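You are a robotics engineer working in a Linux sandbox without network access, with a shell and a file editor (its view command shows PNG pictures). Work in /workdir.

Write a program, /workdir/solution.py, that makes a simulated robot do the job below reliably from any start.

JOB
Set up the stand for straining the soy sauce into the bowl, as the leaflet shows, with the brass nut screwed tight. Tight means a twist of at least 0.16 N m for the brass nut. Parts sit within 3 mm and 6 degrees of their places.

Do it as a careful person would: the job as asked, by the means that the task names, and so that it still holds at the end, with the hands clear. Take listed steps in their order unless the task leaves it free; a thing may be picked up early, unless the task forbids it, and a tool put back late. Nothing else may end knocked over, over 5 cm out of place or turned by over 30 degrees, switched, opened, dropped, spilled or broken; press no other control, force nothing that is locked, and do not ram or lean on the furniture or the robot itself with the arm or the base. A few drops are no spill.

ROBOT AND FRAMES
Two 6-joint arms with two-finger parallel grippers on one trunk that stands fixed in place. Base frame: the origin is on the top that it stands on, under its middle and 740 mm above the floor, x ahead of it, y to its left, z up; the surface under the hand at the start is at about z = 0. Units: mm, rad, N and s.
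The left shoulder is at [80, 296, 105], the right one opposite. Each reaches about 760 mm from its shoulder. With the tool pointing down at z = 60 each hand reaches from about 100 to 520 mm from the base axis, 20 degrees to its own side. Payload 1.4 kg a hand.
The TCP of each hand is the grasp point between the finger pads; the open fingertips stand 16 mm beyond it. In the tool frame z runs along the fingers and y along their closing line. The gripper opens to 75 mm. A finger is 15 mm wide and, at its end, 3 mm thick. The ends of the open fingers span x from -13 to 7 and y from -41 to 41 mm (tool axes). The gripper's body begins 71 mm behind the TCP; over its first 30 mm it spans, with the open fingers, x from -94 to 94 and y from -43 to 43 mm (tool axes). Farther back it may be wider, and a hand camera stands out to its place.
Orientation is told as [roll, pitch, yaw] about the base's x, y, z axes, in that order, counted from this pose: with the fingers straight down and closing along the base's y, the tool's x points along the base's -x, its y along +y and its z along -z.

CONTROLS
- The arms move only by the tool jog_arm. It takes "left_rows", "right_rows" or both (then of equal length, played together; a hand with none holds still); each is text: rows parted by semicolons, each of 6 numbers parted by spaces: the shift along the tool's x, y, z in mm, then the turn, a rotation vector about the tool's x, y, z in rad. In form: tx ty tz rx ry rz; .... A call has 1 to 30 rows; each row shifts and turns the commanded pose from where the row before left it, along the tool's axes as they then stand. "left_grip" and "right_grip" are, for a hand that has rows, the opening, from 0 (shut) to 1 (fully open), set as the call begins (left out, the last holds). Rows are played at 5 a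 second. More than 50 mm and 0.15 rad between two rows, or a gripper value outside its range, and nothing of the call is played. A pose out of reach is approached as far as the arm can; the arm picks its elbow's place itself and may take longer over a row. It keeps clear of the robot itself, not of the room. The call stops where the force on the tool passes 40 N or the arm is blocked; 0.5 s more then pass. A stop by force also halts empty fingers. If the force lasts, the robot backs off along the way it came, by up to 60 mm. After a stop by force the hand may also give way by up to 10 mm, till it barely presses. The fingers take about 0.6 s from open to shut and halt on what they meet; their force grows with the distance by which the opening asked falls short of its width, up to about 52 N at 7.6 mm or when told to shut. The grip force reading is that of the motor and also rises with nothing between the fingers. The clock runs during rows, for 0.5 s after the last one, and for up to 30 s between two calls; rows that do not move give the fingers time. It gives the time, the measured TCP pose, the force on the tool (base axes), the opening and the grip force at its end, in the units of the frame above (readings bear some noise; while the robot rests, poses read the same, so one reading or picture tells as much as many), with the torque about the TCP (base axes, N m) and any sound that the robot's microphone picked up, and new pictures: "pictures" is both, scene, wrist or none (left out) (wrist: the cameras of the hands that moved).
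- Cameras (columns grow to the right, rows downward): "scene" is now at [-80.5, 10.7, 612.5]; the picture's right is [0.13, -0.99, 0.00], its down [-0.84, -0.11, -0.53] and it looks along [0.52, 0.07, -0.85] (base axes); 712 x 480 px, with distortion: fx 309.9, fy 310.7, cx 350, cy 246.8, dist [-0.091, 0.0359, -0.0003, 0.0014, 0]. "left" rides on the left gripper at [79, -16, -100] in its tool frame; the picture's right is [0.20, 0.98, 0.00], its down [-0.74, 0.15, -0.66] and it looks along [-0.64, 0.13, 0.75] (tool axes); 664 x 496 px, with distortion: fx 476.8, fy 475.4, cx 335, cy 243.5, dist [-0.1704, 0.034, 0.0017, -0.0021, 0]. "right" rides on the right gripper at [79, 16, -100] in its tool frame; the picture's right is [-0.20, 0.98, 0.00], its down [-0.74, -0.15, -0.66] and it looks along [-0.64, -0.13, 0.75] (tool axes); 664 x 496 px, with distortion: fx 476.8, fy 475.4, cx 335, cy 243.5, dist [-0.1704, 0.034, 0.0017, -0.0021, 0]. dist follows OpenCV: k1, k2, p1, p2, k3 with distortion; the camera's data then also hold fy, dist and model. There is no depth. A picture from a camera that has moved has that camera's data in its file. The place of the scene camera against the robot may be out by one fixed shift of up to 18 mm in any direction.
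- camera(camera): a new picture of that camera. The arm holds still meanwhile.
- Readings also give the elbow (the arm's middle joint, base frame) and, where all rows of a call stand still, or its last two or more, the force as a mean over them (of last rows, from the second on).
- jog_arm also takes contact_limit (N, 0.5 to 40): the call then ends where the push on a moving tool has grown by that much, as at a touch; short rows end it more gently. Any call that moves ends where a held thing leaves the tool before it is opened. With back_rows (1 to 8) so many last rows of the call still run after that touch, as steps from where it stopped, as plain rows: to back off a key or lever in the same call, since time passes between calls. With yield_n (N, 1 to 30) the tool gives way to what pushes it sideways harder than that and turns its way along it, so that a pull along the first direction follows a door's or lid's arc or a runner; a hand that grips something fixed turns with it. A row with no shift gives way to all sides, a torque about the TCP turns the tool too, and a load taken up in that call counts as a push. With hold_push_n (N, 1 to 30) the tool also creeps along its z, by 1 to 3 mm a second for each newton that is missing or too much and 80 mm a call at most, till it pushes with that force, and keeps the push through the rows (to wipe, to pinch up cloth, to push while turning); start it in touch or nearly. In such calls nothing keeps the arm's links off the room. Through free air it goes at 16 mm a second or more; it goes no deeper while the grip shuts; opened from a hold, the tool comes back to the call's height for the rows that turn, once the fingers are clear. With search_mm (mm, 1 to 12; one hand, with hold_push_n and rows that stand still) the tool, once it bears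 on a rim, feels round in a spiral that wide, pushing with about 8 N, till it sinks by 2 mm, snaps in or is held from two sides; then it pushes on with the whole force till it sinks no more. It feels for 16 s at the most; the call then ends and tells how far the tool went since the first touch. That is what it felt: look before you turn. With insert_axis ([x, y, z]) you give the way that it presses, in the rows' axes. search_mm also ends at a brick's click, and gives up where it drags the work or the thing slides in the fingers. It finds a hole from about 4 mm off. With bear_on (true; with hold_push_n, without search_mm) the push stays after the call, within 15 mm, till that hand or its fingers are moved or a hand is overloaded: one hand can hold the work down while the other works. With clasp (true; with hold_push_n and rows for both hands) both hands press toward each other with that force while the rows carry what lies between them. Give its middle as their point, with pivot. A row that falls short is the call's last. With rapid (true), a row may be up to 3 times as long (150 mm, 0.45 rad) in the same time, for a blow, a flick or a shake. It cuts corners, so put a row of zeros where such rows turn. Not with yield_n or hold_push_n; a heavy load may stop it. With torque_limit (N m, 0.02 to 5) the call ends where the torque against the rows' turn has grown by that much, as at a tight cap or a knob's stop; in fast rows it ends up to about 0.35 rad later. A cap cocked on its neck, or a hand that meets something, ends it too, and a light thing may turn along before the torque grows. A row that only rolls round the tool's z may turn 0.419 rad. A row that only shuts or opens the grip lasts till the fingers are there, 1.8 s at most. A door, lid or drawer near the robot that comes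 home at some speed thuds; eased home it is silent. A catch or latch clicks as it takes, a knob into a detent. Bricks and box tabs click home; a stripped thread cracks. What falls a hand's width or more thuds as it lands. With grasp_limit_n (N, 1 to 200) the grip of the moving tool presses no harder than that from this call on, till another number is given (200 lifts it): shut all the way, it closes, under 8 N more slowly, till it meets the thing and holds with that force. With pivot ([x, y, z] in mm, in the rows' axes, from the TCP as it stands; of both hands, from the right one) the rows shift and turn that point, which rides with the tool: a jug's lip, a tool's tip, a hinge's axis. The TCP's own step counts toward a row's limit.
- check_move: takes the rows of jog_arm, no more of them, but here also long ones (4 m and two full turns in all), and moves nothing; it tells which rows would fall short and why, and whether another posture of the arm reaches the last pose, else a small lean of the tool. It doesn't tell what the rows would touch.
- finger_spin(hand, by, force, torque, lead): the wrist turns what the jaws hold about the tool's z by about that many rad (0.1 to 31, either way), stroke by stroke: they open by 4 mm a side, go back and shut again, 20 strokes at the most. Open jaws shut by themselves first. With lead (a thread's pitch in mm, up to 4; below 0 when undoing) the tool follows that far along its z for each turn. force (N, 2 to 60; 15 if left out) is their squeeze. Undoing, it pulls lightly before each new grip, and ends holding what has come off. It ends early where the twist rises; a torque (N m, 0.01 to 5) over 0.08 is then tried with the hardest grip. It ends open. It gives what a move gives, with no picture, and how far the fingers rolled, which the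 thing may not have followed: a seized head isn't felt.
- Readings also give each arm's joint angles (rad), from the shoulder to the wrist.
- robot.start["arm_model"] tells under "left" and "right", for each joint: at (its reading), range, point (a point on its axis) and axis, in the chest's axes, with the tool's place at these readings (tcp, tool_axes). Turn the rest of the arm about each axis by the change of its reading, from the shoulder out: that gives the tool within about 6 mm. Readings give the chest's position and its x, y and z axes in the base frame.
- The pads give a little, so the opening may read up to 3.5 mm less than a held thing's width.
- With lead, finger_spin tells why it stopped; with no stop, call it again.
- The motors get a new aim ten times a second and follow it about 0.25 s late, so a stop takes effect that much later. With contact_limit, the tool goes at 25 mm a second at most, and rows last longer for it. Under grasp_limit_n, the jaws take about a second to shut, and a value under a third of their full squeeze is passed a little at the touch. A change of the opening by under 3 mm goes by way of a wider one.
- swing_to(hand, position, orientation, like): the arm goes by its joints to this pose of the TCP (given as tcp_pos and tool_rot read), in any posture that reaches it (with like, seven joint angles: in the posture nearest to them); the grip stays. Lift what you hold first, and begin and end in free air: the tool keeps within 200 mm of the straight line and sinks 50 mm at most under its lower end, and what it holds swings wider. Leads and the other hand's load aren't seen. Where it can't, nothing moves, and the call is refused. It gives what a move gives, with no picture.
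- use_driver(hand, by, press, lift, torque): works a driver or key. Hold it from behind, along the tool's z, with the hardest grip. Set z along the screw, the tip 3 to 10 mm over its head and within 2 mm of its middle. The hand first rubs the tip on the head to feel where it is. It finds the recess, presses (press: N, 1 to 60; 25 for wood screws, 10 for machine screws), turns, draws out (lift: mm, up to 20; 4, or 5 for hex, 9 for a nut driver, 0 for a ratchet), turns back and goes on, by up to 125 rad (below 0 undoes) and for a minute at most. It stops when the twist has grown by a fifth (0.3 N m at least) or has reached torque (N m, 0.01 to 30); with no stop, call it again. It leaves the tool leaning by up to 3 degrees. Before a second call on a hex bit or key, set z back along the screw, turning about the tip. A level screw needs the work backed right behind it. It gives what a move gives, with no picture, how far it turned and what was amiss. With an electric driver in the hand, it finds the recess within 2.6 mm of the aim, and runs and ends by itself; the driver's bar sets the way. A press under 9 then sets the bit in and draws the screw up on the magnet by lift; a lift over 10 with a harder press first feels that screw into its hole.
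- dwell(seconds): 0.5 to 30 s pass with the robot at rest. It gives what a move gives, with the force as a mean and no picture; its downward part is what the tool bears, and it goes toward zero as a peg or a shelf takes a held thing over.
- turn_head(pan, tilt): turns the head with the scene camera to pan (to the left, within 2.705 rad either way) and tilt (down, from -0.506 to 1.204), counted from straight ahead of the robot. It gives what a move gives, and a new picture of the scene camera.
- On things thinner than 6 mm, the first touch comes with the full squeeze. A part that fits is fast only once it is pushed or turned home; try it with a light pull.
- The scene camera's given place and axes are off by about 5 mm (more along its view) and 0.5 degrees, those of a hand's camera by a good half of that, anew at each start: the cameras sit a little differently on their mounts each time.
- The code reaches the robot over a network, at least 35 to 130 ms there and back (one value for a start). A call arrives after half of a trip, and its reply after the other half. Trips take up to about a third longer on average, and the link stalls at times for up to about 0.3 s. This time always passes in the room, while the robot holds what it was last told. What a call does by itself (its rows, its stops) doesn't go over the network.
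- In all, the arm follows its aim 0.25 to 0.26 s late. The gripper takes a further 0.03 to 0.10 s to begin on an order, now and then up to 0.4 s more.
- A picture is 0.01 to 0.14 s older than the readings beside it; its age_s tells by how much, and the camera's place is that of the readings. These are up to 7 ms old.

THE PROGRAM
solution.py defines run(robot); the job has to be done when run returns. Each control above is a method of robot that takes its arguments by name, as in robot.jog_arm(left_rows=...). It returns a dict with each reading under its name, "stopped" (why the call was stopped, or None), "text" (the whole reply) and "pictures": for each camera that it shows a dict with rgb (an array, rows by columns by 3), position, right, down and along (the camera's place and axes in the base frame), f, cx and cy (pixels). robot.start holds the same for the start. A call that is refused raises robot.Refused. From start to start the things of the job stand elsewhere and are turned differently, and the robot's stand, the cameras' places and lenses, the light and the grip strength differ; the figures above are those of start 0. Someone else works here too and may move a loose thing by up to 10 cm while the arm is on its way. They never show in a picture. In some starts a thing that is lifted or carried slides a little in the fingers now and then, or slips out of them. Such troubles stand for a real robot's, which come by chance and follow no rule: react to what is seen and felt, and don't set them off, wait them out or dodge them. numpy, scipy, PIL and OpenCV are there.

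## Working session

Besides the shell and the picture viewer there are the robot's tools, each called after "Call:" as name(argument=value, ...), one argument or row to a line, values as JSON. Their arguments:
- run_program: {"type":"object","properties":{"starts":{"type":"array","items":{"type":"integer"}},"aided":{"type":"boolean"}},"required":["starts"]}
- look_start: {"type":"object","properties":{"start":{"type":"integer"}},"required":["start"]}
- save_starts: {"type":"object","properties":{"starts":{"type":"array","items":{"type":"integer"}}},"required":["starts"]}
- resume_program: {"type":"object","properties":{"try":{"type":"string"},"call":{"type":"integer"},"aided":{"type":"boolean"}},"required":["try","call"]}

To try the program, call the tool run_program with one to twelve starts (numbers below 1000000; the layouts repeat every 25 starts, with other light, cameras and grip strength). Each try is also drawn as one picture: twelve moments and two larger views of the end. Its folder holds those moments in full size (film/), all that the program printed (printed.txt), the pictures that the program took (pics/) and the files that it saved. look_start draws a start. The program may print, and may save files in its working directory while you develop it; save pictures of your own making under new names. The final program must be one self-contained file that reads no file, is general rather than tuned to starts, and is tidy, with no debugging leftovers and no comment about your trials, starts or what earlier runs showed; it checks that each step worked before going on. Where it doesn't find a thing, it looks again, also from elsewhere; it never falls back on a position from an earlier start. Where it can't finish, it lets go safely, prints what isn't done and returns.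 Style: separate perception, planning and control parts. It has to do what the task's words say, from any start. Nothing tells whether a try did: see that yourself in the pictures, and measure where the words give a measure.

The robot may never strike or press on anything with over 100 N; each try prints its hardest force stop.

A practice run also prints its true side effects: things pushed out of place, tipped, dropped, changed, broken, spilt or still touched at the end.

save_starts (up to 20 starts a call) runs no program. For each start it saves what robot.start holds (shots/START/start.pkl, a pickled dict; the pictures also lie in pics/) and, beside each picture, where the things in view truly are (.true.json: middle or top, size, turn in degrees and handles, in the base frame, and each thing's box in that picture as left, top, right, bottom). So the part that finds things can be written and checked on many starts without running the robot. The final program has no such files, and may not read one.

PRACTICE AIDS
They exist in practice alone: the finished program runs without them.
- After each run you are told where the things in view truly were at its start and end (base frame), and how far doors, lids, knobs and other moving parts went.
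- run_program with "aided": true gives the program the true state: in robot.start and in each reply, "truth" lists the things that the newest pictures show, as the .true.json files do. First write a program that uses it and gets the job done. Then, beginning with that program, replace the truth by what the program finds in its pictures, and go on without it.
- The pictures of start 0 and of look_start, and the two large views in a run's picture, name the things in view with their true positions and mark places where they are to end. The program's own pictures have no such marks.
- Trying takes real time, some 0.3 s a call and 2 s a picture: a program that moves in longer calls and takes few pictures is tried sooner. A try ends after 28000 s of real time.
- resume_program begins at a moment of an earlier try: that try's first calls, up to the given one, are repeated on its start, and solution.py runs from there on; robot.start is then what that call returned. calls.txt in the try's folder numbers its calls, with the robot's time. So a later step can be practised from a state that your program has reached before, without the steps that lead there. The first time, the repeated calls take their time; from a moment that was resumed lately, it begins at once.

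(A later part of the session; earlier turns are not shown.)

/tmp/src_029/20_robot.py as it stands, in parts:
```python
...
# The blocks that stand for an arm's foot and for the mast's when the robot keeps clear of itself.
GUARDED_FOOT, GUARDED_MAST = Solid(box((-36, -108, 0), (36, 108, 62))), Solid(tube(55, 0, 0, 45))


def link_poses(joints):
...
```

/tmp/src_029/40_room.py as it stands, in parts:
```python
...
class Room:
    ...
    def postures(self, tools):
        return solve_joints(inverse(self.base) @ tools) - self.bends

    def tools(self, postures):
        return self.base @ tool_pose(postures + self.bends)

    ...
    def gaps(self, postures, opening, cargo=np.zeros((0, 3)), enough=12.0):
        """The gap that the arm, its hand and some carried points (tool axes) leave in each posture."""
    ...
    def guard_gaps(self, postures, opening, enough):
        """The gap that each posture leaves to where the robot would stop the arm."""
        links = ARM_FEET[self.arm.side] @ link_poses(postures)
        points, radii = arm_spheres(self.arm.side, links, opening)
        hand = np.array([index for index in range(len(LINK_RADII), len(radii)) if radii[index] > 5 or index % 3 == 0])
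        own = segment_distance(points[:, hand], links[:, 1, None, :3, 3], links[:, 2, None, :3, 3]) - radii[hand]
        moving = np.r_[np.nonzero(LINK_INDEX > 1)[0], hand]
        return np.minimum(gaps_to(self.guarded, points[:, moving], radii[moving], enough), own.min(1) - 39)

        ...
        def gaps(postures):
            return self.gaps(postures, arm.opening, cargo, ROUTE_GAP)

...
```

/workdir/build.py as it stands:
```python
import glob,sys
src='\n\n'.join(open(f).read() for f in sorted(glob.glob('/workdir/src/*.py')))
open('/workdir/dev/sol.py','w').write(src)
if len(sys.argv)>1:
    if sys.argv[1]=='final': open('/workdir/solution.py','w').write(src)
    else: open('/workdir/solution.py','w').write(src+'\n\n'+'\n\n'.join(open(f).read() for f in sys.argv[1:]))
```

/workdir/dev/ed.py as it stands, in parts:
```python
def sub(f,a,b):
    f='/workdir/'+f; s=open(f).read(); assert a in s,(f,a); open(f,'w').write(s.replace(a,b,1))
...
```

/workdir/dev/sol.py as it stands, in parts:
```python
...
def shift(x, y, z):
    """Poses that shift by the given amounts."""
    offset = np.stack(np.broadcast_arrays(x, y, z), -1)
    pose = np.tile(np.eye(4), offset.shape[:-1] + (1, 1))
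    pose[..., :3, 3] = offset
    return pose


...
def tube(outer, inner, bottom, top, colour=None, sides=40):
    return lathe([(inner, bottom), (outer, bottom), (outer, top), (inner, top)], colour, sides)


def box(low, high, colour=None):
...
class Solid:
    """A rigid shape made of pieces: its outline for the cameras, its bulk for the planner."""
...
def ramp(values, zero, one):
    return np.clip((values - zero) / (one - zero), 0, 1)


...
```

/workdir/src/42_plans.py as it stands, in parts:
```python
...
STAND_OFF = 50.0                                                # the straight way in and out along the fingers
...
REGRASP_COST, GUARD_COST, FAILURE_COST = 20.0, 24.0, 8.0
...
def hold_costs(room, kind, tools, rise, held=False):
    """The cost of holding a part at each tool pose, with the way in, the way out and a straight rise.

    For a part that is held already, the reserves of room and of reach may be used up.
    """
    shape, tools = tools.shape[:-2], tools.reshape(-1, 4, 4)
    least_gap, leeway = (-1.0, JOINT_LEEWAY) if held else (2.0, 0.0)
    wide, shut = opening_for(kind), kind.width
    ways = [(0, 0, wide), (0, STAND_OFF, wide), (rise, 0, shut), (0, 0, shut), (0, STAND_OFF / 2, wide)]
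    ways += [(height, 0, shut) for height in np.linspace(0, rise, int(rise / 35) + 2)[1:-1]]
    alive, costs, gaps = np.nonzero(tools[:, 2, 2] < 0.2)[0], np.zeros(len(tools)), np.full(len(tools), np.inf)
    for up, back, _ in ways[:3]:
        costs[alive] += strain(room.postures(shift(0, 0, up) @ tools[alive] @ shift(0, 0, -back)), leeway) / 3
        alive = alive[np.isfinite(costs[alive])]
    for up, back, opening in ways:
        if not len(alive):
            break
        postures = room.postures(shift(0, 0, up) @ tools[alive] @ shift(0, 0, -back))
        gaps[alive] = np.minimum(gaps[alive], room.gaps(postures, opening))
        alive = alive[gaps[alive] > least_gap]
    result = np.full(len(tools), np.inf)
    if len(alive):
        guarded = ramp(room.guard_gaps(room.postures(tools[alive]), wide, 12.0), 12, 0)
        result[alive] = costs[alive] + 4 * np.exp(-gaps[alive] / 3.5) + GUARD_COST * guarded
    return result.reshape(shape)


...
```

```bash
cd /workdir; python3 - <<'EOF'
import sys; sys.path.insert(0,'dev')
from ed import *
sub('src/40_room.py','own.min(1) - 39)','own.min(1) - GUARDED_ARM)')
sub('src/20_robot.py','''GUARDED_FOOT, GUARDED_MAST = Solid(box((-36, -108, 0), (36, 108, 62))), Solid(tube(55, 0, 0, 45))
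''','''GUARDED_FOOT, GUARDED_MAST = Solid(box((-36, -108, 0), (36, 108, 62))), Solid(tube(55, 0, 0, 45))
GUARDED_ARM = 44.0   # how far it keeps a hand from the axis of its own upper arm
''')
sub('src/42_plans.py','''        guarded = ramp(room.guard_gaps(room.postures(tools[alive]), wide, 12.0), 12, 0)
        result[alive] = costs[alive] + 4 * np.exp(-gaps[alive] / 3.5) + GUARD_COST * guarded
''','''        guard_gaps = np.min([room.guard_gaps(room.postures(tools[alive] @ shift(0, 0, -back)), wide, 12.0)
                             for back in (0, STAND_OFF)], 0)
        result[alive] = costs[alive] + 4 * np.exp(-gaps[alive] / 3.5) + GUARD_COST * ramp(guard_gaps, 12, 0)
''')
EOF
python3 build.py; cd dev; cat t_plan.py | tail -30; (time python3 t_plan.py 0 1 2 3 4 5 6 7 8 9 10 11 > /tmp/p1.txt 2>&1) 2>&1 | grep real & (python3 t_plan.py 12 13 14 16 18 19 20 21 22 23 24 > /tmp/p2.txt 2>&1); wait; cat /tmp/p1.txt /tmp/p2.txt | cut -c1-260
```

```text
if __name__=='__main__':
  for st in STEPS:
    t0=time.time(); print(st.part,len(grips_for(st.kind)[0]),f'{time.time()-t0:.1f}s')
  for s in map(int,sys.argv[1:]):
    W,TH=world_of(s); N={'base':TH[BASE][0]}; print('== layout',s,N['base'].pose()[:2,3])
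    for st in STEPS:
        if not TH.get(st.kind): print('  missing',st.part); b=W.add(st.kind); b.put(N[st.host],st.seat,spread(1,.01)); N[st.part]=b; continue
        b=N[st.part]=TH[st.kind].pop(0); t0=time.time(); out=''
        try:
            T=Transfer(W,b,N[st.host].pose()@st.seat,st.travel+HOVER,[]); nf={sd:int(np.isfinite(v).sum()) for sd,v in T.onward.items()}
            for it in range(3):
                side,tool=T.pick(LIFT+(20 if st.kind is POST else 0)); a=W.arms[side]
                R=Room(W,a); a.opening=opening_for(st.kind); q=R.postures(tool@shift(0,0,-STAND_OFF)); r1=R.route(q)
                g0=Room(W,a,[b]).gaps(R.postures(tool)[None],a.opening)[0]
                b.put(a,inverse(tool)@b.pose(),spread(1,.01)); a.load=b; a.note(a.posture_for(shift(0,0,LIFT+(20 if st.kind is POST else 0))@tool),np.zeros(6),st.kind.width)
                stop,pose=T.destination(side); t2=pose@inverse(b.relative()); R=Room(W,a); q2=R.postures(shift(0,0,stop.rise)@t2); r2=R.route(q2)
                out+=f' {side[0]} {desc(st.kind,inverse(b.relative()))} guard {R.guard_gaps(R.postures(tool)[None],opening_for(st.kind),40)[0]:.0f}/{R.guard_gaps(R.postures(t2)[None],opening_for(st.kind),40)[0]:.0f} gap {g0:.0f}/{R.gaps(R.postures(t2)[None],opening_for(st.kind))[0]:.0f} az {np.degrees(np.arctan2(t2[1,2],t2[0,2])):.0f} q {q2} r{len(r1)}{len(r2)}'
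                if st.kind is NUT and stop is T.seat: sk=best_stroke(W,b,pose); out+=f' stroke {sk[0]} {len(sk[2])}'
                if stop is T.seat:
                    a.note(q2,np.zeros(6),st.kind.width); o=W.arms['left' if side=='right' else 'right']
                    tg=pose[:3,3]+st.travel*UP; vp=viewpoints(Room(W,o),tg,220,.3,[a.camera()[:3,2]])
                    if vp: c=Room(W,o).tools(vp[0][1])@o.lens(); d=tg-c[:3,3]; out+=f' wit {vp[0][0]:.1f} d{norm(d):.0f} el{np.degrees(np.arcsin(-unit(d)[2])):.0f} x{np.degrees(np.arccos(unit(d)@a.camera()[:3,2])):.0f} r{len(Room(W,o).route(vp[0][1]))}'
                    else: out+=' NOWIT'
                a.load=None; b.put(None,pose,spread(1,.01)); a.note(a.posture_for(t2@shift(0,0,-STAND_OFF)),np.zeros(6),opening_for(st.kind)); out+=f' back{len(Room(W,a).route(PARKED))}'; a.note(PARKED.copy(),np.zeros(6),75)
                if stop is T.seat: break
                out+=' REGRASP'
        except Setback as e: out+=f' FAIL {e}'
        for a in W.arms.values(): a.load=None; a.note(PARKED.copy(),np.zeros(6),75)
        b.put(N[st.host],st.seat,spread(1,.01))
        print(f'  {st.part:10s} {time.time()-t0:.1f}s',list(nf.values()),out,flush=True)
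real	6m58.034s
bowl 16 0.0s
post 390 0.2s
lower arm 891 0.6s
funnel 199 0.0s
gauze disc 114 0.1s
spacer 324 0.1s
upper arm 891 0.0s
nut 324 0.1s
cup 3022 2.3s
basket 324 0.1s
== layout 0 [360.  70.]
  bowl       1.9s [16, 16]  l lean 31 tcp [30. 35. 35.] guard 31/40 gap 12/12 az -30 q [-0.56 -0.09  2.16  0.51  0.02 -0.33] r23 wit 2.9 d275 el68 x80 r2 back2
  post       4.0s [160, 102]  l lean 66 tcp [ -2.   0. 171.] guard 40/40 gap 12/12 az 0 q [-0.78 -0.02  1.73  0.4   0.69 -0.38] r23 wit 1.1 d275 el25 x55 r2 back3
  lower arm  2.3s [36, 19]  l lean 48 tcp [-4. -0. 37.] guard 40/40 gap 12/6 az 0 q [-0.7   0.25  1.05  1.13  0.5  -0.52] r23 wit 1.2 d275 el6 x67 r2 back3
  funnel     3.7s [24, 21]  r lean 66 tcp [ 9. -0. 76.] guard 40/40 gap 12/7 az 60 q [ 0.9  -0.1   2.01  0.06  0.13 -0.06] r23 wit 0.8 d220 el15 x101 r2 back2
  gauze disc 3.2s [64, 43]  r lean 42 tcp [ 3.  3. 27.] guard 40/40 gap 12/7 az 60 q [ 0.93  0.19  1.55  0.65  0.08 -0.09] r23 wit 0.8 d275 el25 x93 r2 back2
  spacer     5.0s [28, 24]  l lean 24 tcp [ 0.  3. 23.] guard 40/40 gap 6/6 az -0 q [-0.25 -0.09  2.17  0.64  0.1  -0.23] r23 back2 REGRASP l lean 45 tcp [ 0.  6. 21.] guard 40/40 gap 5/10 az -0 q [-0.69  0.27  1.07  1.13  0.47 -0.53] r23 wit 1.1 d275 el6 x67 
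  upper arm  1.8s [48, 50]  l lean 48 tcp [-3.  0. 31.] guard 40/40 gap 12/12 az 0 q [-0.7   0.24  1.08  1.09  0.5  -0.51] r23 wit 1.2 d275 el6 x67 r2 back2
  nut        5.4s [40, 31]  l lean 42 tcp [-1.  5. 21.] guard 40/40 gap 6/9 az -30 q [-0.56  0.21  1.14  1.05  0.03 -0.03] r23 stroke left 20 wit 1.0 d275 el6 x67 r2 back2
  cup        16.9s [84, 39]  r lean 12 tcp [ 3.  3. 37.] guard 40/40 gap 12/12 az 90 q [ 0.27  0.25  1.71  1.11  0.2  -1.29] r22 back2 REGRASP r lean 54 tcp [ 6. -4. 45.] guard 40/40 gap 12/7 az 60 q [ 0.92  0.04  1.59  0.55  0.11 -0.08] r23 wit 0.9 d275 el25 
  basket     2.6s [30, 26]  r lean 42 tcp [ 4.  4. 36.] guard 40/40 gap 12/7 az 60 q [ 0.93  0.26  1.18  0.97  0.08 -0.09] r23 wit 1.0 d275 el15 x80 r2 back2
== layout 1 [360.  70.]
  bowl       1.4s [16, 16]  r lean 31 tcp [ 35. -30.  35.] guard 40/40 gap 12/12 az 75 q [ 1.03  0.28  1.75  0.57  0.15 -0.54] r23 wit 3.9 d275 el55 x106 r3 back2
  post       1.0s [160, 100]  l lean 66 tcp [ -2.   0. 171.] guard 40/40 gap 12/12 az 0 q [-0.78 -0.02  1.73  0.4   0.69 -0.38] r23 wit 1.1 d275 el35 x62 r2 back3
  lower arm  3.8s [36, 10]  l lean 12 tcp [ 0. -4. 33.] guard 40/40 gap 12/12 az 30 q [-1.23  0.39  1.57  1.21  0.21 -1.76] r24 back2 REGRASP l lean 48 tcp [-4.  0. 37.] guard 23/40 gap 12/6 az -0 q [-0.7   0.25  1.05  1.12  0.5  -0.52] r23 wit 1.2 d275 el6 x6
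  funnel     2.0s [24, 21]  r lean 66 tcp [-0. -9. 76.] guard 40/40 gap 12/7 az 60 q [ 0.9  -0.1   2.01  0.06  0.13 -0.06] r23 wit 0.8 d275 el25 x103 r2 back2
  gauze disc 2.5s [64, 43]  r lean 30 tcp [ 3.  2. 28.] guard 17/40 gap 12/6 az 60 q [ 0.94  0.4   1.19  1.02  0.05 -0.09] r23 wit 0.9 d275 el25 x75 r3 back2
  spacer     1.9s [28, 24]  l lean 42 tcp [ 0.  6. 21.] guard 33/40 gap 5/10 az -0 q [-0.68  0.33  0.96  1.23  0.43 -0.54] r23 wit 1.2 d275 el6 x67 r2 back3
  upper arm  1.0s [48, 50]  l lean 48 tcp [-3.  0. 31.] guard 40/40 gap 12/12 az 0 q [-0.7   0.24  1.08  1.09  0.5  -0.51] r23 wit 1.2 d275 el6 x67 r2 back2
  nut        5.4s [40, 31]  l lean 42 tcp [ 5. -3. 21.] guard 40/40 gap 6/9 az -30 q [-0.56  0.21  1.14  1.05  0.02 -0.03] r23 stroke left 20 wit 0.9 d275 el6 x67 r2 back2
  cup        2.4s [84, 39]  l lean 54 tcp [-4. -6. 45.] guard 40/40 gap 12/7 az -30 q [-0.81 -0.34  1.91  0.63  0.23 -0.17] r33 wit 0.7 d275 el15 x70 r2 back2
  basket     3.3s [30, 26]  r lean 48 tcp [-6.  2. 36.] guard 40/40 gap 12/7 az 60 q [ 0.92  0.14  1.38  0.77  0.09 -0.08] r23 wit 1.0 d275 el15 x82 r2 back2
== layout 2 [360.  70.]
  bowl       2.1s [16, 16]  r lean 31 tcp [43. 15. 35.] guard 40/40 gap 12/12 az 75 q [ 1.03  0.28  1.75  0.57  0.15 -0.54] r23 wit 4.6 d352 el55 x104 r2 back2
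  post       2.0s [160, 100]  l lean 66 tcp [ -2.  -0. 171.] guard 40/40 gap 12/12 az -0 q [-0.78 -0.02  1.73  0.4   0.69 -0.38] r23 wit 1.1 d275 el35 x62 r2 back3
  lower arm  1.2s [36, 9]  l lean 48 tcp [-4.  0. 37.] guard 40/40 gap 12/6 az -0 q [-0.7   0.25  1.05  1.12  0.5  -0.52] r23 wit 1.1 d275 el6 x67 r2 back3
  funnel     2.6s [24, 21]  r lean 66 tcp [-7.  4. 76.] guard 40/40 gap 12/7 az 60 q [ 0.9  -0.1   2.01  0.06  0.13 -0.06] r23 wit 0.8 d275 el25 x90 r2 back2
  gauze disc 3.3s [64, 43]  l lean 42 tcp [ 4.  1. 27.] guard 40/40 gap 11/7 az -45 q [-0.69 -0.21  1.95  0.65 -0.06  0.07] r33 wit 0.7 d275 el25 x80 r2 back2
  spacer     1.6s [28, 24]  l lean 42 tcp [-0. -6. 21.] guard 40/40 gap 7/10 az -0 q [-0.68  0.33  0.96  1.23  0.43 -0.54] r23 wit 1.2 d275 el6 x67 r2 back3
  upper arm  1.1s [48, 50]  l lean 48 tcp [-3. -0. 31.] guard 40/40 gap 12/12 az 0 q [-0.7   0.24  1.08  1.09  0.5  -0.51] r23 wit 1.1 d275 el6 x67 r2 back2
  nut        5.9s [40, 31]  l lean 42 tcp [ 5. -3. 21.] guard 38/40 gap 6/9 az -30 q [-0.56  0.21  1.14  1.04  0.03 -0.03] r23 stroke left 20 wit 0.9 d275 el6 x67 r2 back2
  cup        1.7s [84, 39]  l lean 54 tcp [-4. -6. 45.] guard 40/40 gap 12/7 az -30 q [-0.81 -0.34  1.91  0.63  0.23 -0.17] r33 wit 0.6 d275 el25 x72 r2 back2
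  basket     3.0s [30, 26]  r lean 42 tcp [-3.  5. 36.] guard 40/40 gap 12/7 az 60 q [ 0.93  0.26  1.18  0.97  0.08 -0.09] r23 wit 1.0 d275 el15 x81 r2 back2
== layout 3 [345. -32.]
  bowl       1.9s [16, 16]  r lean 31 tcp [45. -9. 35.] guard 40/40 gap 12/12 az 60 q [ 0.96 -0.03  2.11  0.51  0.05 -0.38] r23 wit 4.5 d352 el25 x99 r2 back2
  post       2.0s [142, 137]  l lean 60 tcp [ -2.   0. 144.] guard 40/40 gap 12/12 az -0 q [-0.96  0.31  1.35  0.68  0.79 -0.62] r32 wit 1.2 d275 el35 x57 r2 back3
  lower arm  4.6s [57, 41]  l lean 6 tcp [-0. -4. 34.] guard 40/40 gap 12/12 az 120 q [ 0.57  0.29  1.71  1.12  0.1  -1.52] r22 back2 REGRASP l lean 54 tcp [-7. -0. 41.] guard 40/40 gap 10/12 az 0 q [-0.95  0.54  0.65  1.25  0.72 -0.68] r23 wit 1.9 d275 el15 x
  funnel     3.5s [21, 21]  r lean 45 tcp [ 3. -1. 75.] guard 40/40 gap 12/5 az -15 q [ 1.25  0.17  1.64  1.25 -0.78 -1.66] r24 wit 1.8 d352 el15 x75 r2 back2
  gauze disc 3.0s [50, 64]  r lean 24 tcp [-3.  1. 28.] guard 27/40 gap 12/7 az 45 q [ 0.82  0.14  1.49  1.08 -0.01  0.03] r23 wit 0.7 d275 el25 x72 r2 back2
  spacer     6.5s [28, 23]  l lean 48 tcp [ 0.  6. 21.] guard 19/40 gap 3/10 az -0 q [-0.92  0.62  0.53  1.38  0.63 -0.72] r33 wit 2.1 d275 el15 x39 r2 back3
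  upper arm  1.0s [59, 56]  l lean 54 tcp [-7.  0. 41.] guard 40/40 gap 10/12 az 0 q [-0.95  0.54  0.65  1.26  0.72 -0.68] r23 wit 1.9 d275 el25 x47 r2 back2
  nut        5.6s [35, 38]  l lean 42 tcp [-6.  0. 21.] guard 40/40 gap 6/7 az -45 q [-0.74  0.46  0.79  1.14 -0.03  0.03] r23 stroke right 20 wit 1.0 d275 el6 x67 r2 back2
  cup        1.9s [100, 46]  r lean 45 tcp [ 3.  1. 42.] guard 40/40 gap 11/3 az 105 q [0.4  0.12 1.59 1.29 0.78 1.76] r23 wit 0.5 d220 el15 x84 r2 back2
  basket     3.5s [26, 27]  r lean 36 tcp [-5. -0. 37.] guard 40/40 gap 12/7 az 45 q [ 0.83  0.01  1.41  1.08 -0.03  0.03] r23 wit 0.7 d275 el15 x79 r2 back2
== layout 4 [360. -30.]
  bowl       1.7s [16, 16]  r lean 31 tcp [ 15. -43.  35.] guard 40/40 gap 12/12 az 60 q [ 0.92  0.01  2.07  0.51  0.07 -0.41] r23 wit 4.5 d352 el25 x99 r2 back2
  post       1.8s [140, 136]  l lean 66 tcp [ -2.   0. 171.] guard 40/40 gap 12/12 az 0 q [-0.95  0.29  1.35  0.56  0.84 -0.52] r22 wit 1.1 d275 el35 x62 r2 back3
  lower arm  4.4s [50, 39]  l lean 24 tcp [ 0. -4. 32.] guard 40/40 gap 12/12 az 120 q [ 0.42  0.32  1.69  1.17  0.42 -1.69] r22 back2 REGRASP l lean 54 tcp [-7. -0. 41.] guard 40/40 gap 10/12 az 0 q [-0.91  0.59  0.58  1.26  0.7  -0.65] r23 wit 1.9 d275 el25 
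  funnel     2.4s [21, 24]  r lean 45 tcp [ 3. -0. 75.] guard 40/40 gap 12/5 az -15 q [ 1.2   0.19  1.63  1.21 -0.78 -1.72] r23 wit 1.8 d352 el15 x75 r2 back2
  gauze disc 3.6s [50, 62]  r lean 42 tcp [-4. -2. 27.] guard 40/40 gap 12/7 az 45 q [ 0.8  -0.1   1.86  0.63 -0.01  0.01] r33 wit 0.7 d275 el25 x80 r2 back2
  spacer     2.6s [26, 23]  r lean 48 tcp [-6.  0. 21.] guard 40/40 gap 2/10 az -0 q [ 0.79  0.34  0.98  1.13 -0.56  0.59] r33 wit 1.3 d275 el6 x67 r2 back3
  upper arm  0.9s [52, 51]  l lean 54 tcp [-7.  0. 41.] guard 40/40 gap 10/12 az 0 q [-0.91  0.58  0.58  1.26  0.7  -0.65] r23 wit 1.8 d275 el15 x42 r2 back2
  nut        6.4s [34, 38]  r lean 48 tcp [-6. -2. 21.] guard 40/40 gap 6/9 az 30 q [ 0.66  0.18  1.23  0.87 -0.1   0.09] r33 stroke right 20 wit 1.0 d275 el6 x67 r2 back2
  cup        1.7s [99, 44]  r lean 54 tcp [ 7. -2. 45.] guard 40/40 gap 12/4 az 75 q [ 0.59 -0.14  1.74  0.73  0.56 -0.47] r23 wit 0.7 d275 el25 x112 r2 back2
  basket     3.2s [26, 27]  l lean 48 tcp [ 6.  3. 36.] guard 14/40 gap 12/7 az -45 q [-0.93  0.01  1.51  0.76  0.1  -0.1 ] r33 wit 1.0 d275 el25 x96 r2 back2
== layout 5 [360. 270.]
  bowl       1.2s [16, 0]  l lean 31 tcp [-41. -20.  35.] guard 40/40 gap 12/12 az -15 q [-0.34 -0.42  2.4   0.6   0.04  0.23] r23 wit 4.3 d352 el25 x60 r2 back2
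  post       0.9s [147, 44]  l lean 66 tcp [ -2.  -0. 171.] guard 40/40 gap 12/12 az 0 q [-0.13 -0.4   2.06  0.3   0.12 -0.05] r23 wit 1.5 d275 el45 x70 r2 back2
  lower arm  6.9s [5, 11]  l lean 30 tcp [ 0.  3. 32.] guard 40/40 gap 12/12 az -105 q [-0.65  0.96  0.63  1.32 -0.48  1.13] r24 back2 REGRASP l lean 48 tcp [-4.  0. 37.] guard 40/40 gap 12/6 az 0 q [-0.11 -0.12  1.48  0.93  0.08 -0.07] r24 wit 1.1 d275 el15 x
  funnel     2.9s [19, 13]  l lean 45 tcp [-2.  2. 75.] guard 40/40 gap 12/5 az -60 q [ 0.49 -0.23  2.04  1.29 -0.78 -1.62] r23 wit 0.7 d275 el15 x83 r2 back2
  gauze disc 2.6s [59, 23]  l lean 42 tcp [-2. -4. 27.] guard 40/40 gap 12/7 az -0 q [-0.16 -0.53  2.15  0.78  0.11 -0.12] r23 wit 1.0 d220 el6 x67 r2 back2
  spacer     1.4s [14, 9]  l lean 45 tcp [ 6. -0. 21.] guard 40/40 gap 5/10 az -0 q [-0.11 -0.1   1.5   0.94  0.07 -0.08] r23 wit 1.2 d275 el6 x82 r2 back2
  upper arm  1.0s [33, 11]  l lean 48 tcp [-3.  0. 31.] guard 40/40 gap 12/12 az -0 q [-0.11 -0.12  1.51  0.9   0.08 -0.07] r23 wit 1.2 d275 el15 x68 r2 back2
  nut        21.0s [44, 16]  l lean 0 tcp [ 1. -1. 23.] guard 40/40 gap 4/7 az -135 q [-0.94  0.56  1.35  1.22  0.    1.42] r23 back2 REGRASP l lean 48 tcp [-3. -6. 21.] guard 40/40 gap 5/12 az 0 q [-0.11 -0.15  1.57  0.86  0.08 -0.07] r23 stroke left 20 wit 1
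  cup        1.4s [28, 11]  l lean 30 tcp [ 2. -3. 47.] guard 40/40 gap 12/6 az 30 q [-0.24 -0.18  1.55  1.36  0.35 -0.69] r23 wit 1.7 d275 el6 x66 r2 back2
  basket     2.4s [27, 16]  l lean 48 tcp [ 3. -6. 36.] guard 40/40 gap 12/6 az -0 q [-0.18 -0.55  1.91  0.92  0.13 -0.12] r23 wit 1.0 d275 el15 x68 r2 back2
== layout 6 [ 360. -130.]
  bowl       1.6s [16, 16]  r lean 31 tcp [-15.  43.  35.] guard 40/40 gap 12/12 az 45 q [ 0.74 -0.23  2.28  0.54  0.03 -0.34] r23 wit 4.6 d352 el25 x111 r2 back2
  post       1.8s [109, 187]  r lean 66 tcp [ -2.   0. 171.] guard 40/40 gap 12/12 az 0 q [ 0.63 -0.18  1.89  0.35 -0.57  0.29] r32 wit 1.0 d275 el25 x65 r2 back2
  lower arm  1.2s [41, 13]  r lean 54 tcp [-7. -0. 41.] guard 40/40 gap 12/12 az -0 q [ 0.59 -0.02  1.41  0.87 -0.47  0.37] r23 wit 1.1 d275 el6 x68 r2 back3
  funnel     2.5s [19, 22]  r lean 24 tcp [-3. -0. 81.] guard 13/40 gap 12/7 az 30 q [ 0.58 -0.02  1.53  1.21 -0.02  0.05] r23 wit 0.8 d275 el15 x76 r2 back2
  gauze disc 2.8s [39, 65]  r lean 42 tcp [ 4.  2. 27.] guard 40/40 gap 12/7 az 30 q [ 0.59 -0.34  2.05  0.69 -0.04  0.05] r23 wit 0.7 d220 el6 x67 r2 back2
  spacer     1.9s [20, 10]  r lean 45 tcp [ 6.  0. 21.] guard 40/40 gap 5/10 az -0 q [ 0.55  0.1   1.28  1.04 -0.38  0.41] r33 wit 1.2 d275 el6 x67 r2 back3
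  upper arm  1.0s [43, 25]  r lean 48 tcp [-3. -0. 31.] guard 40/40 gap 12/12 az 0 q [ 0.56  0.08  1.29  0.99 -0.4   0.39] r23 wit 1.1 d275 el6 x67 r2 back2
  nut        15.4s [29, 41]  l lean 42 tcp [-4. -4. 21.] guard 40/40 gap 6/5 az -45 q [-0.61 -0.14  2.35  0.19 -0.11  0.13] r22 back2 REGRASP r lean 48 tcp [ 6. -3. 21.] guard 40/40 gap 5/11 az 15 q [ 0.49 -0.01  1.44  0.86 -0.17  0.15] r33 stroke right 20 wit
  cup        12.5s [99, 28]  r lean 30 tcp [ 2.  3. 37.] guard 14/40 gap 12/12 az -0 q [ 1.31  0.88  0.93  1.18 -0.5  -1.87] r24 back2 REGRASP r lean 54 tcp [ 5. -5. 45.] guard 40/40 gap 12/7 az 45 q [ 0.45 -0.47  1.98  0.69  0.27 -0.2 ] r33 wit 0.6 d275 el15 
< truncated lines 118-212 >
...er     1.0s [13, 14]  r lean 48 tcp [ 0.  6. 21.] guard 40/40 gap 5/10 az -0 q [ 0.25 -0.12  1.55  0.87 -0.19  0.17] r23 wit 1.1 d275 el6 x67 r2 back2
  upper arm  1.0s [24, 33]  r lean 48 tcp [-3.  0. 31.] guard 40/40 gap 12/12 az 0 q [ 0.25 -0.09  1.48  0.92 -0.19  0.17] r23 wit 1.1 d275 el15 x68 r2 back2
  nut        4.7s [21, 44]  r lean 42 tcp [ 0. -6. 21.] guard 40/40 gap 6/12 az -0 q [ 0.24 -0.02  1.39  1.03 -0.16  0.18] r23 stroke right 20 wit 1.1 d275 el6 x67 r2 back2
  cup        1.7s [86, 24]  r lean 24 tcp [ 1. -2. 48.] guard 40/40 gap 12/7 az 30 q [ 0.23 -0.12  1.48  1.37  0.12 -0.27] r23 wit 0.8 d275 el25 x72 r2 back2
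  basket     2.9s [18, 25]  r lean 42 tcp [ 3.  5. 36.] guard 40/40 gap 12/7 az 15 q [ 0.26 -0.43  1.79  1.02  0.   -0.  ] r23 wit 0.8 d275 el15 x66 r2 back2
== layout 16 [310.  20.]
  bowl       1.6s [16, 16]  r lean 31 tcp [  3. -46.  35.] guard 40/40 gap 12/12 az 75 q [ 1.08  0.03  2.05  0.52  0.12 -0.5 ] r23 wit 3.5 d352 el68 x94 r2 back2
  post       2.1s [149, 150]  l lean 54 tcp [ -2.   0. 144.] guard 40/40 gap 12/12 az 0 q [-0.93  0.12  1.52  0.79  0.71 -0.67] r32 wit 1.4 d275 el45 x60 r2 back3
  lower arm  2.8s [54, 62]  l lean 48 tcp [-4.  0. 37.] guard 40/40 gap 12/6 az 0 q [-0.9   0.3   0.97  1.25  0.62 -0.7 ] r23 wit 1.4 d275 el6 x67 r2 back3
  funnel     2.7s [23, 23]  r lean 66 tcp [ 2.  8. 76.] guard 40/40 gap 12/7 az 60 q [ 0.94 -0.38  2.22  0.12  0.1  -0.04] r23 wit 0.9 d275 el25 x103 r2 back2
  gauze disc 3.8s [60, 58]  r lean 36 tcp [ 3. -2. 27.] guard 40/40 gap 12/6 az 60 q [ 0.97  0.02  1.7   0.78  0.05 -0.07] r23 wit 0.8 d275 el25 x91 r2 back2
  spacer     1.6s [24, 30]  r lean 45 tcp [ 6.  0. 21.] guard 16/40 gap 5/10 az 90 q [ 0.62  0.49  0.71  1.39  0.61 -0.78] r33 wit 0.5 d220 el15 x110 r2 back2
  upper arm  1.4s [70, 74]  l lean 48 tcp [-3.  0. 31.] guard 40/40 gap 12/12 az 0 q [-0.9   0.29  1.01  1.22  0.62 -0.7 ] r23 wit 1.3 d275 el6 x67 r2 back3
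  nut        6.4s [38, 39]  l lean 42 tcp [ 1.  5. 21.] guard 40/40 gap 6/7 az -45 q [-0.7   0.17  1.19  1.03 -0.06  0.06] r23 stroke left 20 wit 0.8 d275 el6 x67 r2 back2
  cup        2.1s [103, 46]  l lean 30 tcp [-2. -3. 47.] guard 40/40 gap 12/6 az -30 q [-0.98  0.08  1.31  1.26  0.22 -0.4 ] r34 wit 0.9 d275 el25 x75 r2 back2
  basket     4.2s [29, 28]  l lean 54 tcp [ 5.  5. 35.] guard 37/40 gap 12/8 az -60 q [-0.85 -0.33  1.87  0.64 -0.16  0.12] r33 wit 0.8 d275 el15 x98 r2 back2
== layout 18 [360. -30.]
  bowl       2.4s [16, 16]  r lean 31 tcp [ 26. -38.  35.] guard 40/40 gap 12/12 az 60 q [ 0.92  0.01  2.07  0.51  0.07 -0.41] r24 wit 4.5 d352 el25 x99 r2 back2
  post       1.7s [140, 130]  l lean 66 tcp [ -2.   0. 171.] guard 40/40 gap 12/12 az 0 q [-0.95  0.29  1.35  0.56  0.84 -0.52] r22 wit 1.1 d275 el35 x62 r2 back3
  lower arm  6.6s [50, 16]  l lean 24 tcp [ 0. -4. 32.] guard 40/35 gap 12/12 az -150 q [-1.24  0.14  1.91  1.   -0.41  1.36] r24 back2 REGRASP r lean 48 tcp [-4. -0. 37.] guard 40/40 gap 12/6 az -0 q [ 0.78  0.4   0.83  1.22 -0.55  0.59] r23 wit 1.2 d275 el6 
  funnel     2.6s [21, 24]  r lean 54 tcp [-2. -7. 78.] guard 40/40 gap 12/7 az 45 q [ 0.8  -0.27  1.99  0.46 -0.01  0.01] r23 wit 0.7 d275 el25 x85 r2 back2
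  gauze disc 3.3s [49, 61]  r lean 42 tcp [ 2. -4. 27.] guard 40/40 gap 12/7 az 45 q [ 0.8  -0.1   1.86  0.63 -0.01  0.01] r23 wit 0.8 d275 el25 x80 r2 back2
  spacer     2.5s [26, 23]  r lean 42 tcp [-6. -0. 21.] guard 40/40 gap 5/10 az 0 q [ 0.76  0.49  0.71  1.35 -0.48  0.61] r33 wit 1.2 d275 el6 x67 r2 back3
  upper arm  1.3s [52, 51]  r lean 48 tcp [-3. -0. 31.] guard 40/40 gap 12/12 az 0 q [ 0.78  0.39  0.87  1.19 -0.55  0.58] r23 wit 1.2 d275 el6 x67 r2 back2
  nut        5.7s [34, 38]  l lean 42 tcp [-4. -4. 21.] guard 16/40 gap 6/7 az -45 q [-0.72  0.52  0.68  1.18 -0.05  0.05] r33 stroke right 20 wit 0.9 d275 el6 x67 r2 back2
  cup        10.7s [99, 44]  r lean 30 tcp [ 6.  2. 46.] guard 4/40 gap 6/12 az 75 q [-0.24  0.1   2.06  0.97  0.52  1.6 ] r23 back2 REGRASP r lean 45 tcp [ 3.  1. 42.] guard 40/40 gap 8/3 az 105 q [0.39 0.18 1.51 1.31 0.78 1.75] r24 wit 0.5 d220 el15 x83 r2 b
  basket     3.5s [26, 26]  r lean 36 tcp [ 3. -3. 37.] guard 26/40 gap 12/7 az 45 q [ 0.8   0.06  1.36  1.09 -0.01  0.01] r23 wit 0.8 d275 el15 x65 r2 back2
== layout 19 [ 360. -230.]
  bowl       1.5s [6, 16]  r lean 31 tcp [46.  3. 35.] guard 40/40 gap 12/12 az 15 q [ 0.52 -0.35  2.35  0.58 -0.13 -0.08] r23 wit 4.3 d352 el25 x60 r2 back2
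  post       1.6s [69, 147]  r lean 66 tcp [ -2.   0. 171.] guard 40/40 gap 12/12 az 0 q [ 0.29 -0.36  2.04  0.31 -0.27  0.12] r32 wit 1.0 d275 el25 x65 r2 back2
  lower arm  2.8s [22, 5]  l lean 36 tcp [-3. -0. 32.] guard 40/40 gap 12/12 az 45 q [-0.4  -0.4   2.42  0.84  0.58 -1.11] r22 back2 REGRASP r lean 48 tcp [-4. -0. 37.] guard 38/40 gap 12/6 az -0 q [ 0.25 -0.09  1.45  0.94 -0.19  0.17] r23 wit 1.1 d275 el15 x6
  funnel     2.6s [15, 19]  r lean 45 tcp [ 2.  2. 75.] guard 40/40 gap 12/5 az -45 q [ 0.84 -0.12  1.95  1.36 -0.78 -1.49] r23 wit 1.6 d352 el15 x75 r3 back2
  gauze disc 2.5s [27, 62]  r lean 42 tcp [-3.  3. 27.] guard 40/40 gap 12/7 az 15 q [ 0.26 -0.5   2.14  0.76  0.   -0.  ] r23 wit 0.8 d220 el6 x67 r2 back2
  spacer     1.4s [13, 14]  r lean 30 tcp [-4. -0. 22.] guard 38/40 gap 3/10 az -0 q [ 0.21  0.23  1.01  1.38 -0.1   0.19] r33 wit 1.1 d275 el6 x80 r2 back2
  upper arm  1.3s [24, 33]  r lean 48 tcp [-3.  0. 31.] guard 40/40 gap 12/12 az 0 q [ 0.25 -0.09  1.48  0.92 -0.19  0.17] r23 wit 1.2 d275 el15 x68 r2 back2
  nut        4.3s [21, 44]  r lean 42 tcp [-0. -6. 21.] guard 40/40 gap 6/12 az -0 q [ 0.24 -0.01  1.39  1.04 -0.16  0.18] r23 stroke right 20 wit 1.2 d275 el6 x67 r2 back2
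  cup        2.2s [86, 24]  r lean 24 tcp [ 2. -2. 48.] guard 40/40 gap 12/7 az 45 q [ 0.2  -0.1   1.46  1.42  0.23 -0.55] r33 wit 0.7 d275 el15 x76 r2 back2
  basket     2.8s [18, 25]  r lean 48 tcp [ 5.  5. 36.] guard 40/40 gap 12/7 az 15 q [ 0.26 -0.53  1.91  0.9   0.   -0.  ] r23 wit 0.8 d275 el15 x68 r2 back2
== layout 20 [360.  70.]
  bowl       1.8s [16, 16]  r lean 31 tcp [ 35. -30.  35.] guard 40/40 gap 12/12 az 75 q [ 1.03  0.28  1.75  0.57  0.15 -0.54] r23 wit 4.6 d352 el55 x104 r2 back2
  post       1.8s [160, 126]  l lean 66 tcp [ -2.   0. 171.] guard 40/40 gap 12/12 az 0 q [-0.78 -0.02  1.73  0.4   0.69 -0.38] r23 wit 1.1 d275 el35 x62 r2 back3
  lower arm  1.2s [36, 50]  l lean 48 tcp [-4. -0. 37.] guard 40/40 gap 12/6 az 0 q [-0.7   0.25  1.05  1.12  0.5  -0.52] r23 wit 1.2 d275 el6 x67 r2 back3
  funnel     2.4s [24, 21]  r lean 66 tcp [-4.  7. 76.] guard 40/40 gap 12/7 az 60 q [ 0.9  -0.1   2.01  0.06  0.13 -0.06] r23 wit 0.8 d220 el15 x101 r2 back2
  gauze disc 2.5s [64, 43]  l lean 42 tcp [-1. -4. 27.] guard 22/40 gap 12/7 az -45 q [-0.69 -0.21  1.95  0.65 -0.06  0.07] r23 wit 0.7 d275 el25 x80 r2 back2
  spacer     2.1s [28, 24]  l lean 42 tcp [-6.  0. 21.] guard 37/40 gap 5/10 az 0 q [-0.68  0.33  0.96  1.23  0.43 -0.54] r33 wit 1.2 d275 el6 x67 r2 back3
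  upper arm  1.0s [48, 50]  l lean 48 tcp [-3.  0. 31.] guard 40/40 gap 12/12 az -0 q [-0.7   0.25  1.08  1.09  0.5  -0.51] r23 wit 1.2 d275 el6 x67 r2 back2
  nut        6.3s [40, 31]  l lean 42 tcp [-3.  5. 21.] guard 40/40 gap 6/9 az -30 q [-0.56  0.21  1.14  1.04  0.03 -0.03] r33 stroke left 20 wit 0.9 d275 el6 x67 r2 back2
  cup        14.9s [84, 39]  l lean 36 tcp [-5.  0. 47.] guard 9/40 gap 5/4 az -90 q [-0.55  0.12  1.28  1.37 -0.52  0.92] r23 wit 0.7 d275 el25 x103 r2 back2
  basket     3.6s [30, 26]  r lean 42 tcp [-5.  3. 36.] guard 36/40 gap 12/7 az 60 q [ 0.93  0.26  1.18  0.97  0.08 -0.09] r23 wit 1.0 d275 el15 x81 r2 back2
== layout 21 [ 310. -180.]
  bowl       1.4s [16, 16]  r lean 31 tcp [-41. -20.  35.] guard 40/32 gap 12/12 az 30 q [ 0.21 -0.46  2.42  0.64  0.16  0.03] r23 wit 3.7 d352 el68 x59 r2 back2
  post       1.9s [109, 163]  r lean 54 tcp [ -2.   0. 144.] guard 40/40 gap 12/12 az 0 q [ 0.52 -0.33  1.96  0.62 -0.42  0.33] r32 wit 1.1 d275 el25 x72 r2 back3
  lower arm  12.4s [36, 5]  r lean 30 tcp [ 0. -3. 32.] guard 40/40 gap 12/12 az 30 q [-0.67  0.27  1.73  0.91  0.48 -1.15] r24 back2 REGRASP r lean 48 tcp [-4.  0. 37.] guard 40/40 gap 12/6 az -0 q [ 0.5  -0.18  1.51  1.01 -0.36  0.35] r24 wit 1.1 d275 el15 x
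  funnel     2.8s [17, 15]  r lean 45 tcp [ 2.  1. 75.] guard 40/40 gap 12/5 az -15 q [ 1.16 -0.43  2.17  1.24 -0.77 -1.77] r23 wit 0.9 d275 el15 x80 r2 back2
  gauze disc 2.8s [35, 53]  r lean 24 tcp [ 3. -1. 28.] guard 37/40 gap 12/7 az 30 q [ 0.51 -0.31  1.91  1.12  0.01 -0.02] r23 wit 0.7 d220 el6 x80 r2 back2
  spacer     1.3s [22, 14]  r lean 30 tcp [-0.  4. 22.] guard 16/40 gap 5/10 az -0 q [ 0.42  0.1   1.16  1.39 -0.21  0.37] r23 wit 1.1 d275 el6 x66 r2 back3
  upper arm  1.1s [43, 33]  r lean 48 tcp [-3.  0. 31.] guard 40/40 gap 12/12 az 0 q [ 0.49 -0.18  1.54  0.99 -0.36  0.35] r23 wit 1.0 d275 el15 x68 r2 back2
  nut        5.4s [29, 43]  r lean 42 tcp [ 3.  5. 21.] guard 20/40 gap 6/11 az 15 q [ 0.39 -0.15  1.51  1.04 -0.08  0.1 ] r33 stroke right 20 wit 1.1 d275 el6 x67 r2 back2
  cup        1.7s [101, 18]  r lean 24 tcp [ 1. -2. 48.] guard 18/40 gap 12/7 az 30 q [ 0.51 -0.23  1.57  1.37  0.01 -0.02] r23 wit 0.7 d275 el15 x76 r2 back2
  basket     3.0s [22, 17]  r lean 42 tcp [-6.  0. 36.] guard 40/40 gap 12/7 az 30 q [ 0.5  -0.52  1.84  1.07  0.01 -0.02] r23 wit 0.7 d275 el15 x81 r2 back2
== layout 22 [360.  70.]
  bowl       1.8s [16, 16]  r lean 31 tcp [-26.  38.  35.] guard 40/40 gap 12/12 az 75 q [ 1.03  0.28  1.75  0.57  0.15 -0.54] r23 wit 3.9 d275 el55 x106 r3 back2
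  post       2.0s [160, 114]  l lean 66 tcp [ -2.   0. 171.] guard 40/40 gap 12/12 az 0 q [-0.78 -0.02  1.73  0.4   0.69 -0.38] r23 wit 1.4 d275 el45 x70 r2 back3
  lower arm  7.2s [36, 35]  l lean 6 tcp [-0.  4. 34.] guard 40/40 gap 12/12 az -135 q [-1.24  0.19  1.84  1.06 -0.09  1.11] r23 back2 REGRASP l lean 48 tcp [-4.  0. 37.] guard 28/40 gap 12/6 az 0 q [-0.7   0.25  1.05  1.12  0.5  -0.52] r23 wit 1.2 d275 el6 x6
  funnel     2.5s [21, 21]  r lean 66 tcp [ 2. -8. 76.] guard 40/40 gap 12/7 az 60 q [ 0.9  -0.1   2.01  0.06  0.13 -0.06] r23 wit 0.8 d275 el25 x90 r2 back2
  gauze disc 3.6s [64, 43]  l lean 42 tcp [-4.  2. 27.] guard 40/40 gap 12/7 az -45 q [-0.69 -0.21  1.95  0.65 -0.06  0.07] r24 wit 0.7 d275 el25 x80 r2 back2
  spacer     1.7s [28, 24]  l lean 42 tcp [ 0.  6. 21.] guard 40/40 gap 3/10 az -0 q [-0.68  0.32  0.96  1.23  0.43 -0.54] r23 wit 1.2 d275 el6 x67 r2 back3
  upper arm  1.0s [48, 50]  l lean 48 tcp [-3. -0. 31.] guard 40/40 gap 12/12 az -0 q [-0.7   0.24  1.08  1.09  0.5  -0.51] r23 wit 1.2 d275 el6 x67 r2 back2
  nut        6.0s [40, 31]  l lean 42 tcp [ 1.  5. 21.] guard 40/40 gap 6/9 az -30 q [-0.56  0.21  1.14  1.05  0.02 -0.03] r23 stroke left 20 wit 1.0 d275 el6 x67 r2 back2
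  cup        2.1s [84, 39]  l lean 54 tcp [-5. -5. 45.] guard 40/40 gap 12/7 az -45 q [-0.68 -0.35  1.92  0.61 -0.08  0.06] r33 wit 0.7 d275 el25 x72 r2 back2
  basket     3.3s [30, 26]  r lean 42 tcp [ 4. -4. 36.] guard 40/40 gap 12/7 az 60 q [ 0.93  0.26  1.18  0.97  0.08 -0.09] r23 wit 0.9 d275 el15 x80 r2 back2
== layout 23 [360. -30.]
  bowl       1.8s [16, 16]  r lean 31 tcp [-26. -38.  35.] guard 40/40 gap 12/12 az 30 q [ 0.67  0.    2.07  0.51 -0.08  0.43] r23 wit 3.6 d352 el68 x69 r2 back2
  post       1.9s [140, 131]  l lean 66 tcp [ -2.   0. 171.] guard 40/40 gap 12/12 az 0 q [-0.95  0.29  1.35  0.56  0.84 -0.52] r22 wit 1.3 d275 el35 x62 r2 back3
  lower arm  6.7s [50, 16]  l lean 24 tcp [ 0. -4. 32.] guard 40/40 gap 11/12 az 120 q [ 0.42  0.31  1.69  1.17  0.42 -1.69] r22 back2 REGRASP l lean 54 tcp [-7. -0. 41.] guard 40/40 gap 10/12 az 0 q [-0.91  0.59  0.58  1.26  0.7  -0.65] r23 wit 1.8 d275 el25 
  funnel     2.8s [21, 21]  r lean 66 tcp [ 4. -7. 76.] guard 40/40 gap 12/7 az 45 q [ 0.8  -0.41  2.24  0.13 -0.01  0.01] r23 wit 0.7 d275 el25 x90 r2 back2
  gauze disc 3.2s [50, 62]  r lean 24 tcp [ 2.  2. 28.] guard 33/40 gap 10/7 az 45 q [ 0.8   0.19  1.44  1.08 -0.    0.01] r23 wit 0.7 d275 el25 x72 r2 back2
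  spacer     6.7s [26, 23]  l lean 0 tcp [ 0.  1. 23.] guard 40/40 gap 5/7 az 30 q [-0.45  0.29  1.74  1.1  -0.   -0.98] r22 back2 REGRASP r lean 48 tcp [-0. -6. 21.] guard 40/40 gap 5/10 az -0 q [ 0.79  0.34  0.98  1.13 -0.56  0.59] r33 wit 1.2 d275 el6 x67 r
  upper arm  1.2s [52, 51]  l lean 54 tcp [-7.  0. 41.] guard 40/40 gap 10/12 az 0 q [-0.91  0.58  0.58  1.26  0.7  -0.65] r23 wit 1.9 d275 el25 x47 r2 back2
  nut        5.9s [34, 38]  l lean 42 tcp [ 4. -4. 21.] guard 40/40 gap 6/7 az -45 q [-0.72  0.52  0.69  1.18 -0.05  0.05] r23 stroke right 20 wit 1.0 d275 el6 x67 r2 back2
  cup        1.6s [99, 44]  r lean 30 tcp [ 4.  0. 47.] guard 28/40 gap 12/4 az 90 q [ 0.7   0.28  1.05  1.44  0.39 -0.8 ] r23 wit 0.7 d275 el25 x100 r2 back2
  basket     3.7s [26, 27]  r lean 36 tcp [ 4.  2. 37.] guard 26/40 gap 12/7 az 45 q [ 0.8   0.05  1.36  1.08 -0.01  0.01] r23 wit 0.8 d275 el15 x79 r2 back2
== layout 24 [355. -29.]
  bowl       2.0s [16, 16]  r lean 31 tcp [-20. -41.  35.] guard 40/40 gap 12/12 az 60 q [ 0.93  0.    2.08  0.51  0.06 -0.4 ] r23 wit 4.6 d352 el55 x99 r2 back2
  post       2.0s [141, 139]  l lean 66 tcp [ -2.   0. 171.] guard 40/40 gap 12/12 az 0 q [-0.96  0.28  1.37  0.56  0.85 -0.53] r22 wit 1.4 d275 el45 x70 r2 back3
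  lower arm  11.4s [53, 44]  l lean 42 tcp [-0. -3. 31.] guard 40/35 gap 12/12 az -135 q [-1.12  0.01  2.13  0.69 -0.68  1.13] r24 back2 REGRASP r lean 48 tcp [-4.  0. 37.] guard 39/40 gap 12/6 az -0 q [ 0.79  0.39  0.85  1.22 -0.56  0.6 ] r23 wit 1.2 d275 el6
  funnel     3.2s [21, 24]  r lean 45 tcp [-2.  2. 75.] guard 40/40 gap 12/5 az -15 q [ 1.22  0.19  1.62  1.22 -0.78 -1.7 ] r24 wit 1.8 d352 el15 x75 r2 back2
  gauze disc 3.4s [50, 63]  r lean 42 tcp [ 4.  1. 27.] guard 40/40 gap 12/7 az 45 q [ 0.81 -0.11  1.87  0.63 -0.02  0.02] r23 wit 0.8 d275 el25 x80 r2 back2
  spacer     6.4s [27, 23]  l lean 12 tcp [-1. -0. 23.] guard 40/40 gap 8/6 az -45 q [-0.56  0.2   1.84  0.89 -0.05  0.22] r22 back2 REGRASP r lean 45 tcp [ 0. -6. 21.] guard 40/40 gap 5/10 az -0 q [ 0.78  0.39  0.88  1.23 -0.52  0.61] r33 wit 1.2 d275 el6 x67
  upper arm  0.9s [55, 53]  l lean 54 tcp [-7.  0. 41.] guard 40/40 gap 10/12 az 0 q [-0.92  0.56  0.63  1.25  0.7  -0.66] r23 wit 1.9 d275 el25 x47 r2 back2
  nut        5.5s [35, 38]  l lean 42 tcp [ 5.  1. 21.] guard 40/40 gap 12/7 az -45 q [-0.72  0.49  0.74  1.16 -0.04  0.05] r23 stroke right 20 wit 0.9 d275 el6 x67 r2 back2
  cup        18.6s [100, 46]  r lean 18 tcp [ 2.  3. 34.] guard 40/40 gap 12/12 az -0 q [ 0.18 -0.08  2.1   0.8  -0.06  0.17] r22 back2 REGRASP r lean 45 tcp [ 3.  1. 42.] guard 40/40 gap 11/3 az 105 q [0.39 0.16 1.54 1.3  0.77 1.76] r34 wit 0.5 d220 el25 x73 
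  basket     4.2s [26, 27]  l lean 42 tcp [ 5. -3. 36.] guard 16/40 gap 12/7 az -45 q [-0.93  0.1   1.36  0.94  0.1  -0.11] r33 wit 1.0 d275 el15 x81 r2 back2
```

```bash
cd /workdir; grep -h -E "FAIL|NOWIT|missing|Traceback|^==" /tmp/p1.txt /tmp/p2.txt | cut -c1-150 | tr '\n' ';'; echo; python3 build.py dev/x_dev.py; rm -rf /tmp/src_030; cp -r src /tmp/src_030; df -h /workdir | tail -1
```

```text
== layout 0 [360.  70.];== layout 1 [360.  70.];== layout 2 [360.  70.];== layout 3 [345. -32.];== layout 4 [360. -30.];== layout 5 [360. 270.];== layout 6 [ 360. -130.];== layout 7 [360.  70.];== layout 8 [ 360. -180.];== layout 9 [360. -30.];== layout 10 [328.  -6.];== layout 11 [ 360. -180.];== layout 12 [360. -30.];== layout 13 [352. -19.];== layout 14 [ 360. -230.];== layout 16 [310.  20.];== layout 18 [360. -30.];== layout 19 [ 360. -230.];== layout 20 [360.  70.];== layout 21 [ 310. -180.];== layout 22 [360.  70.];== layout 23 [360. -30.];== layout 24 [355. -29.];
/dev/vda        252G  7.5G   74G  10% /
```

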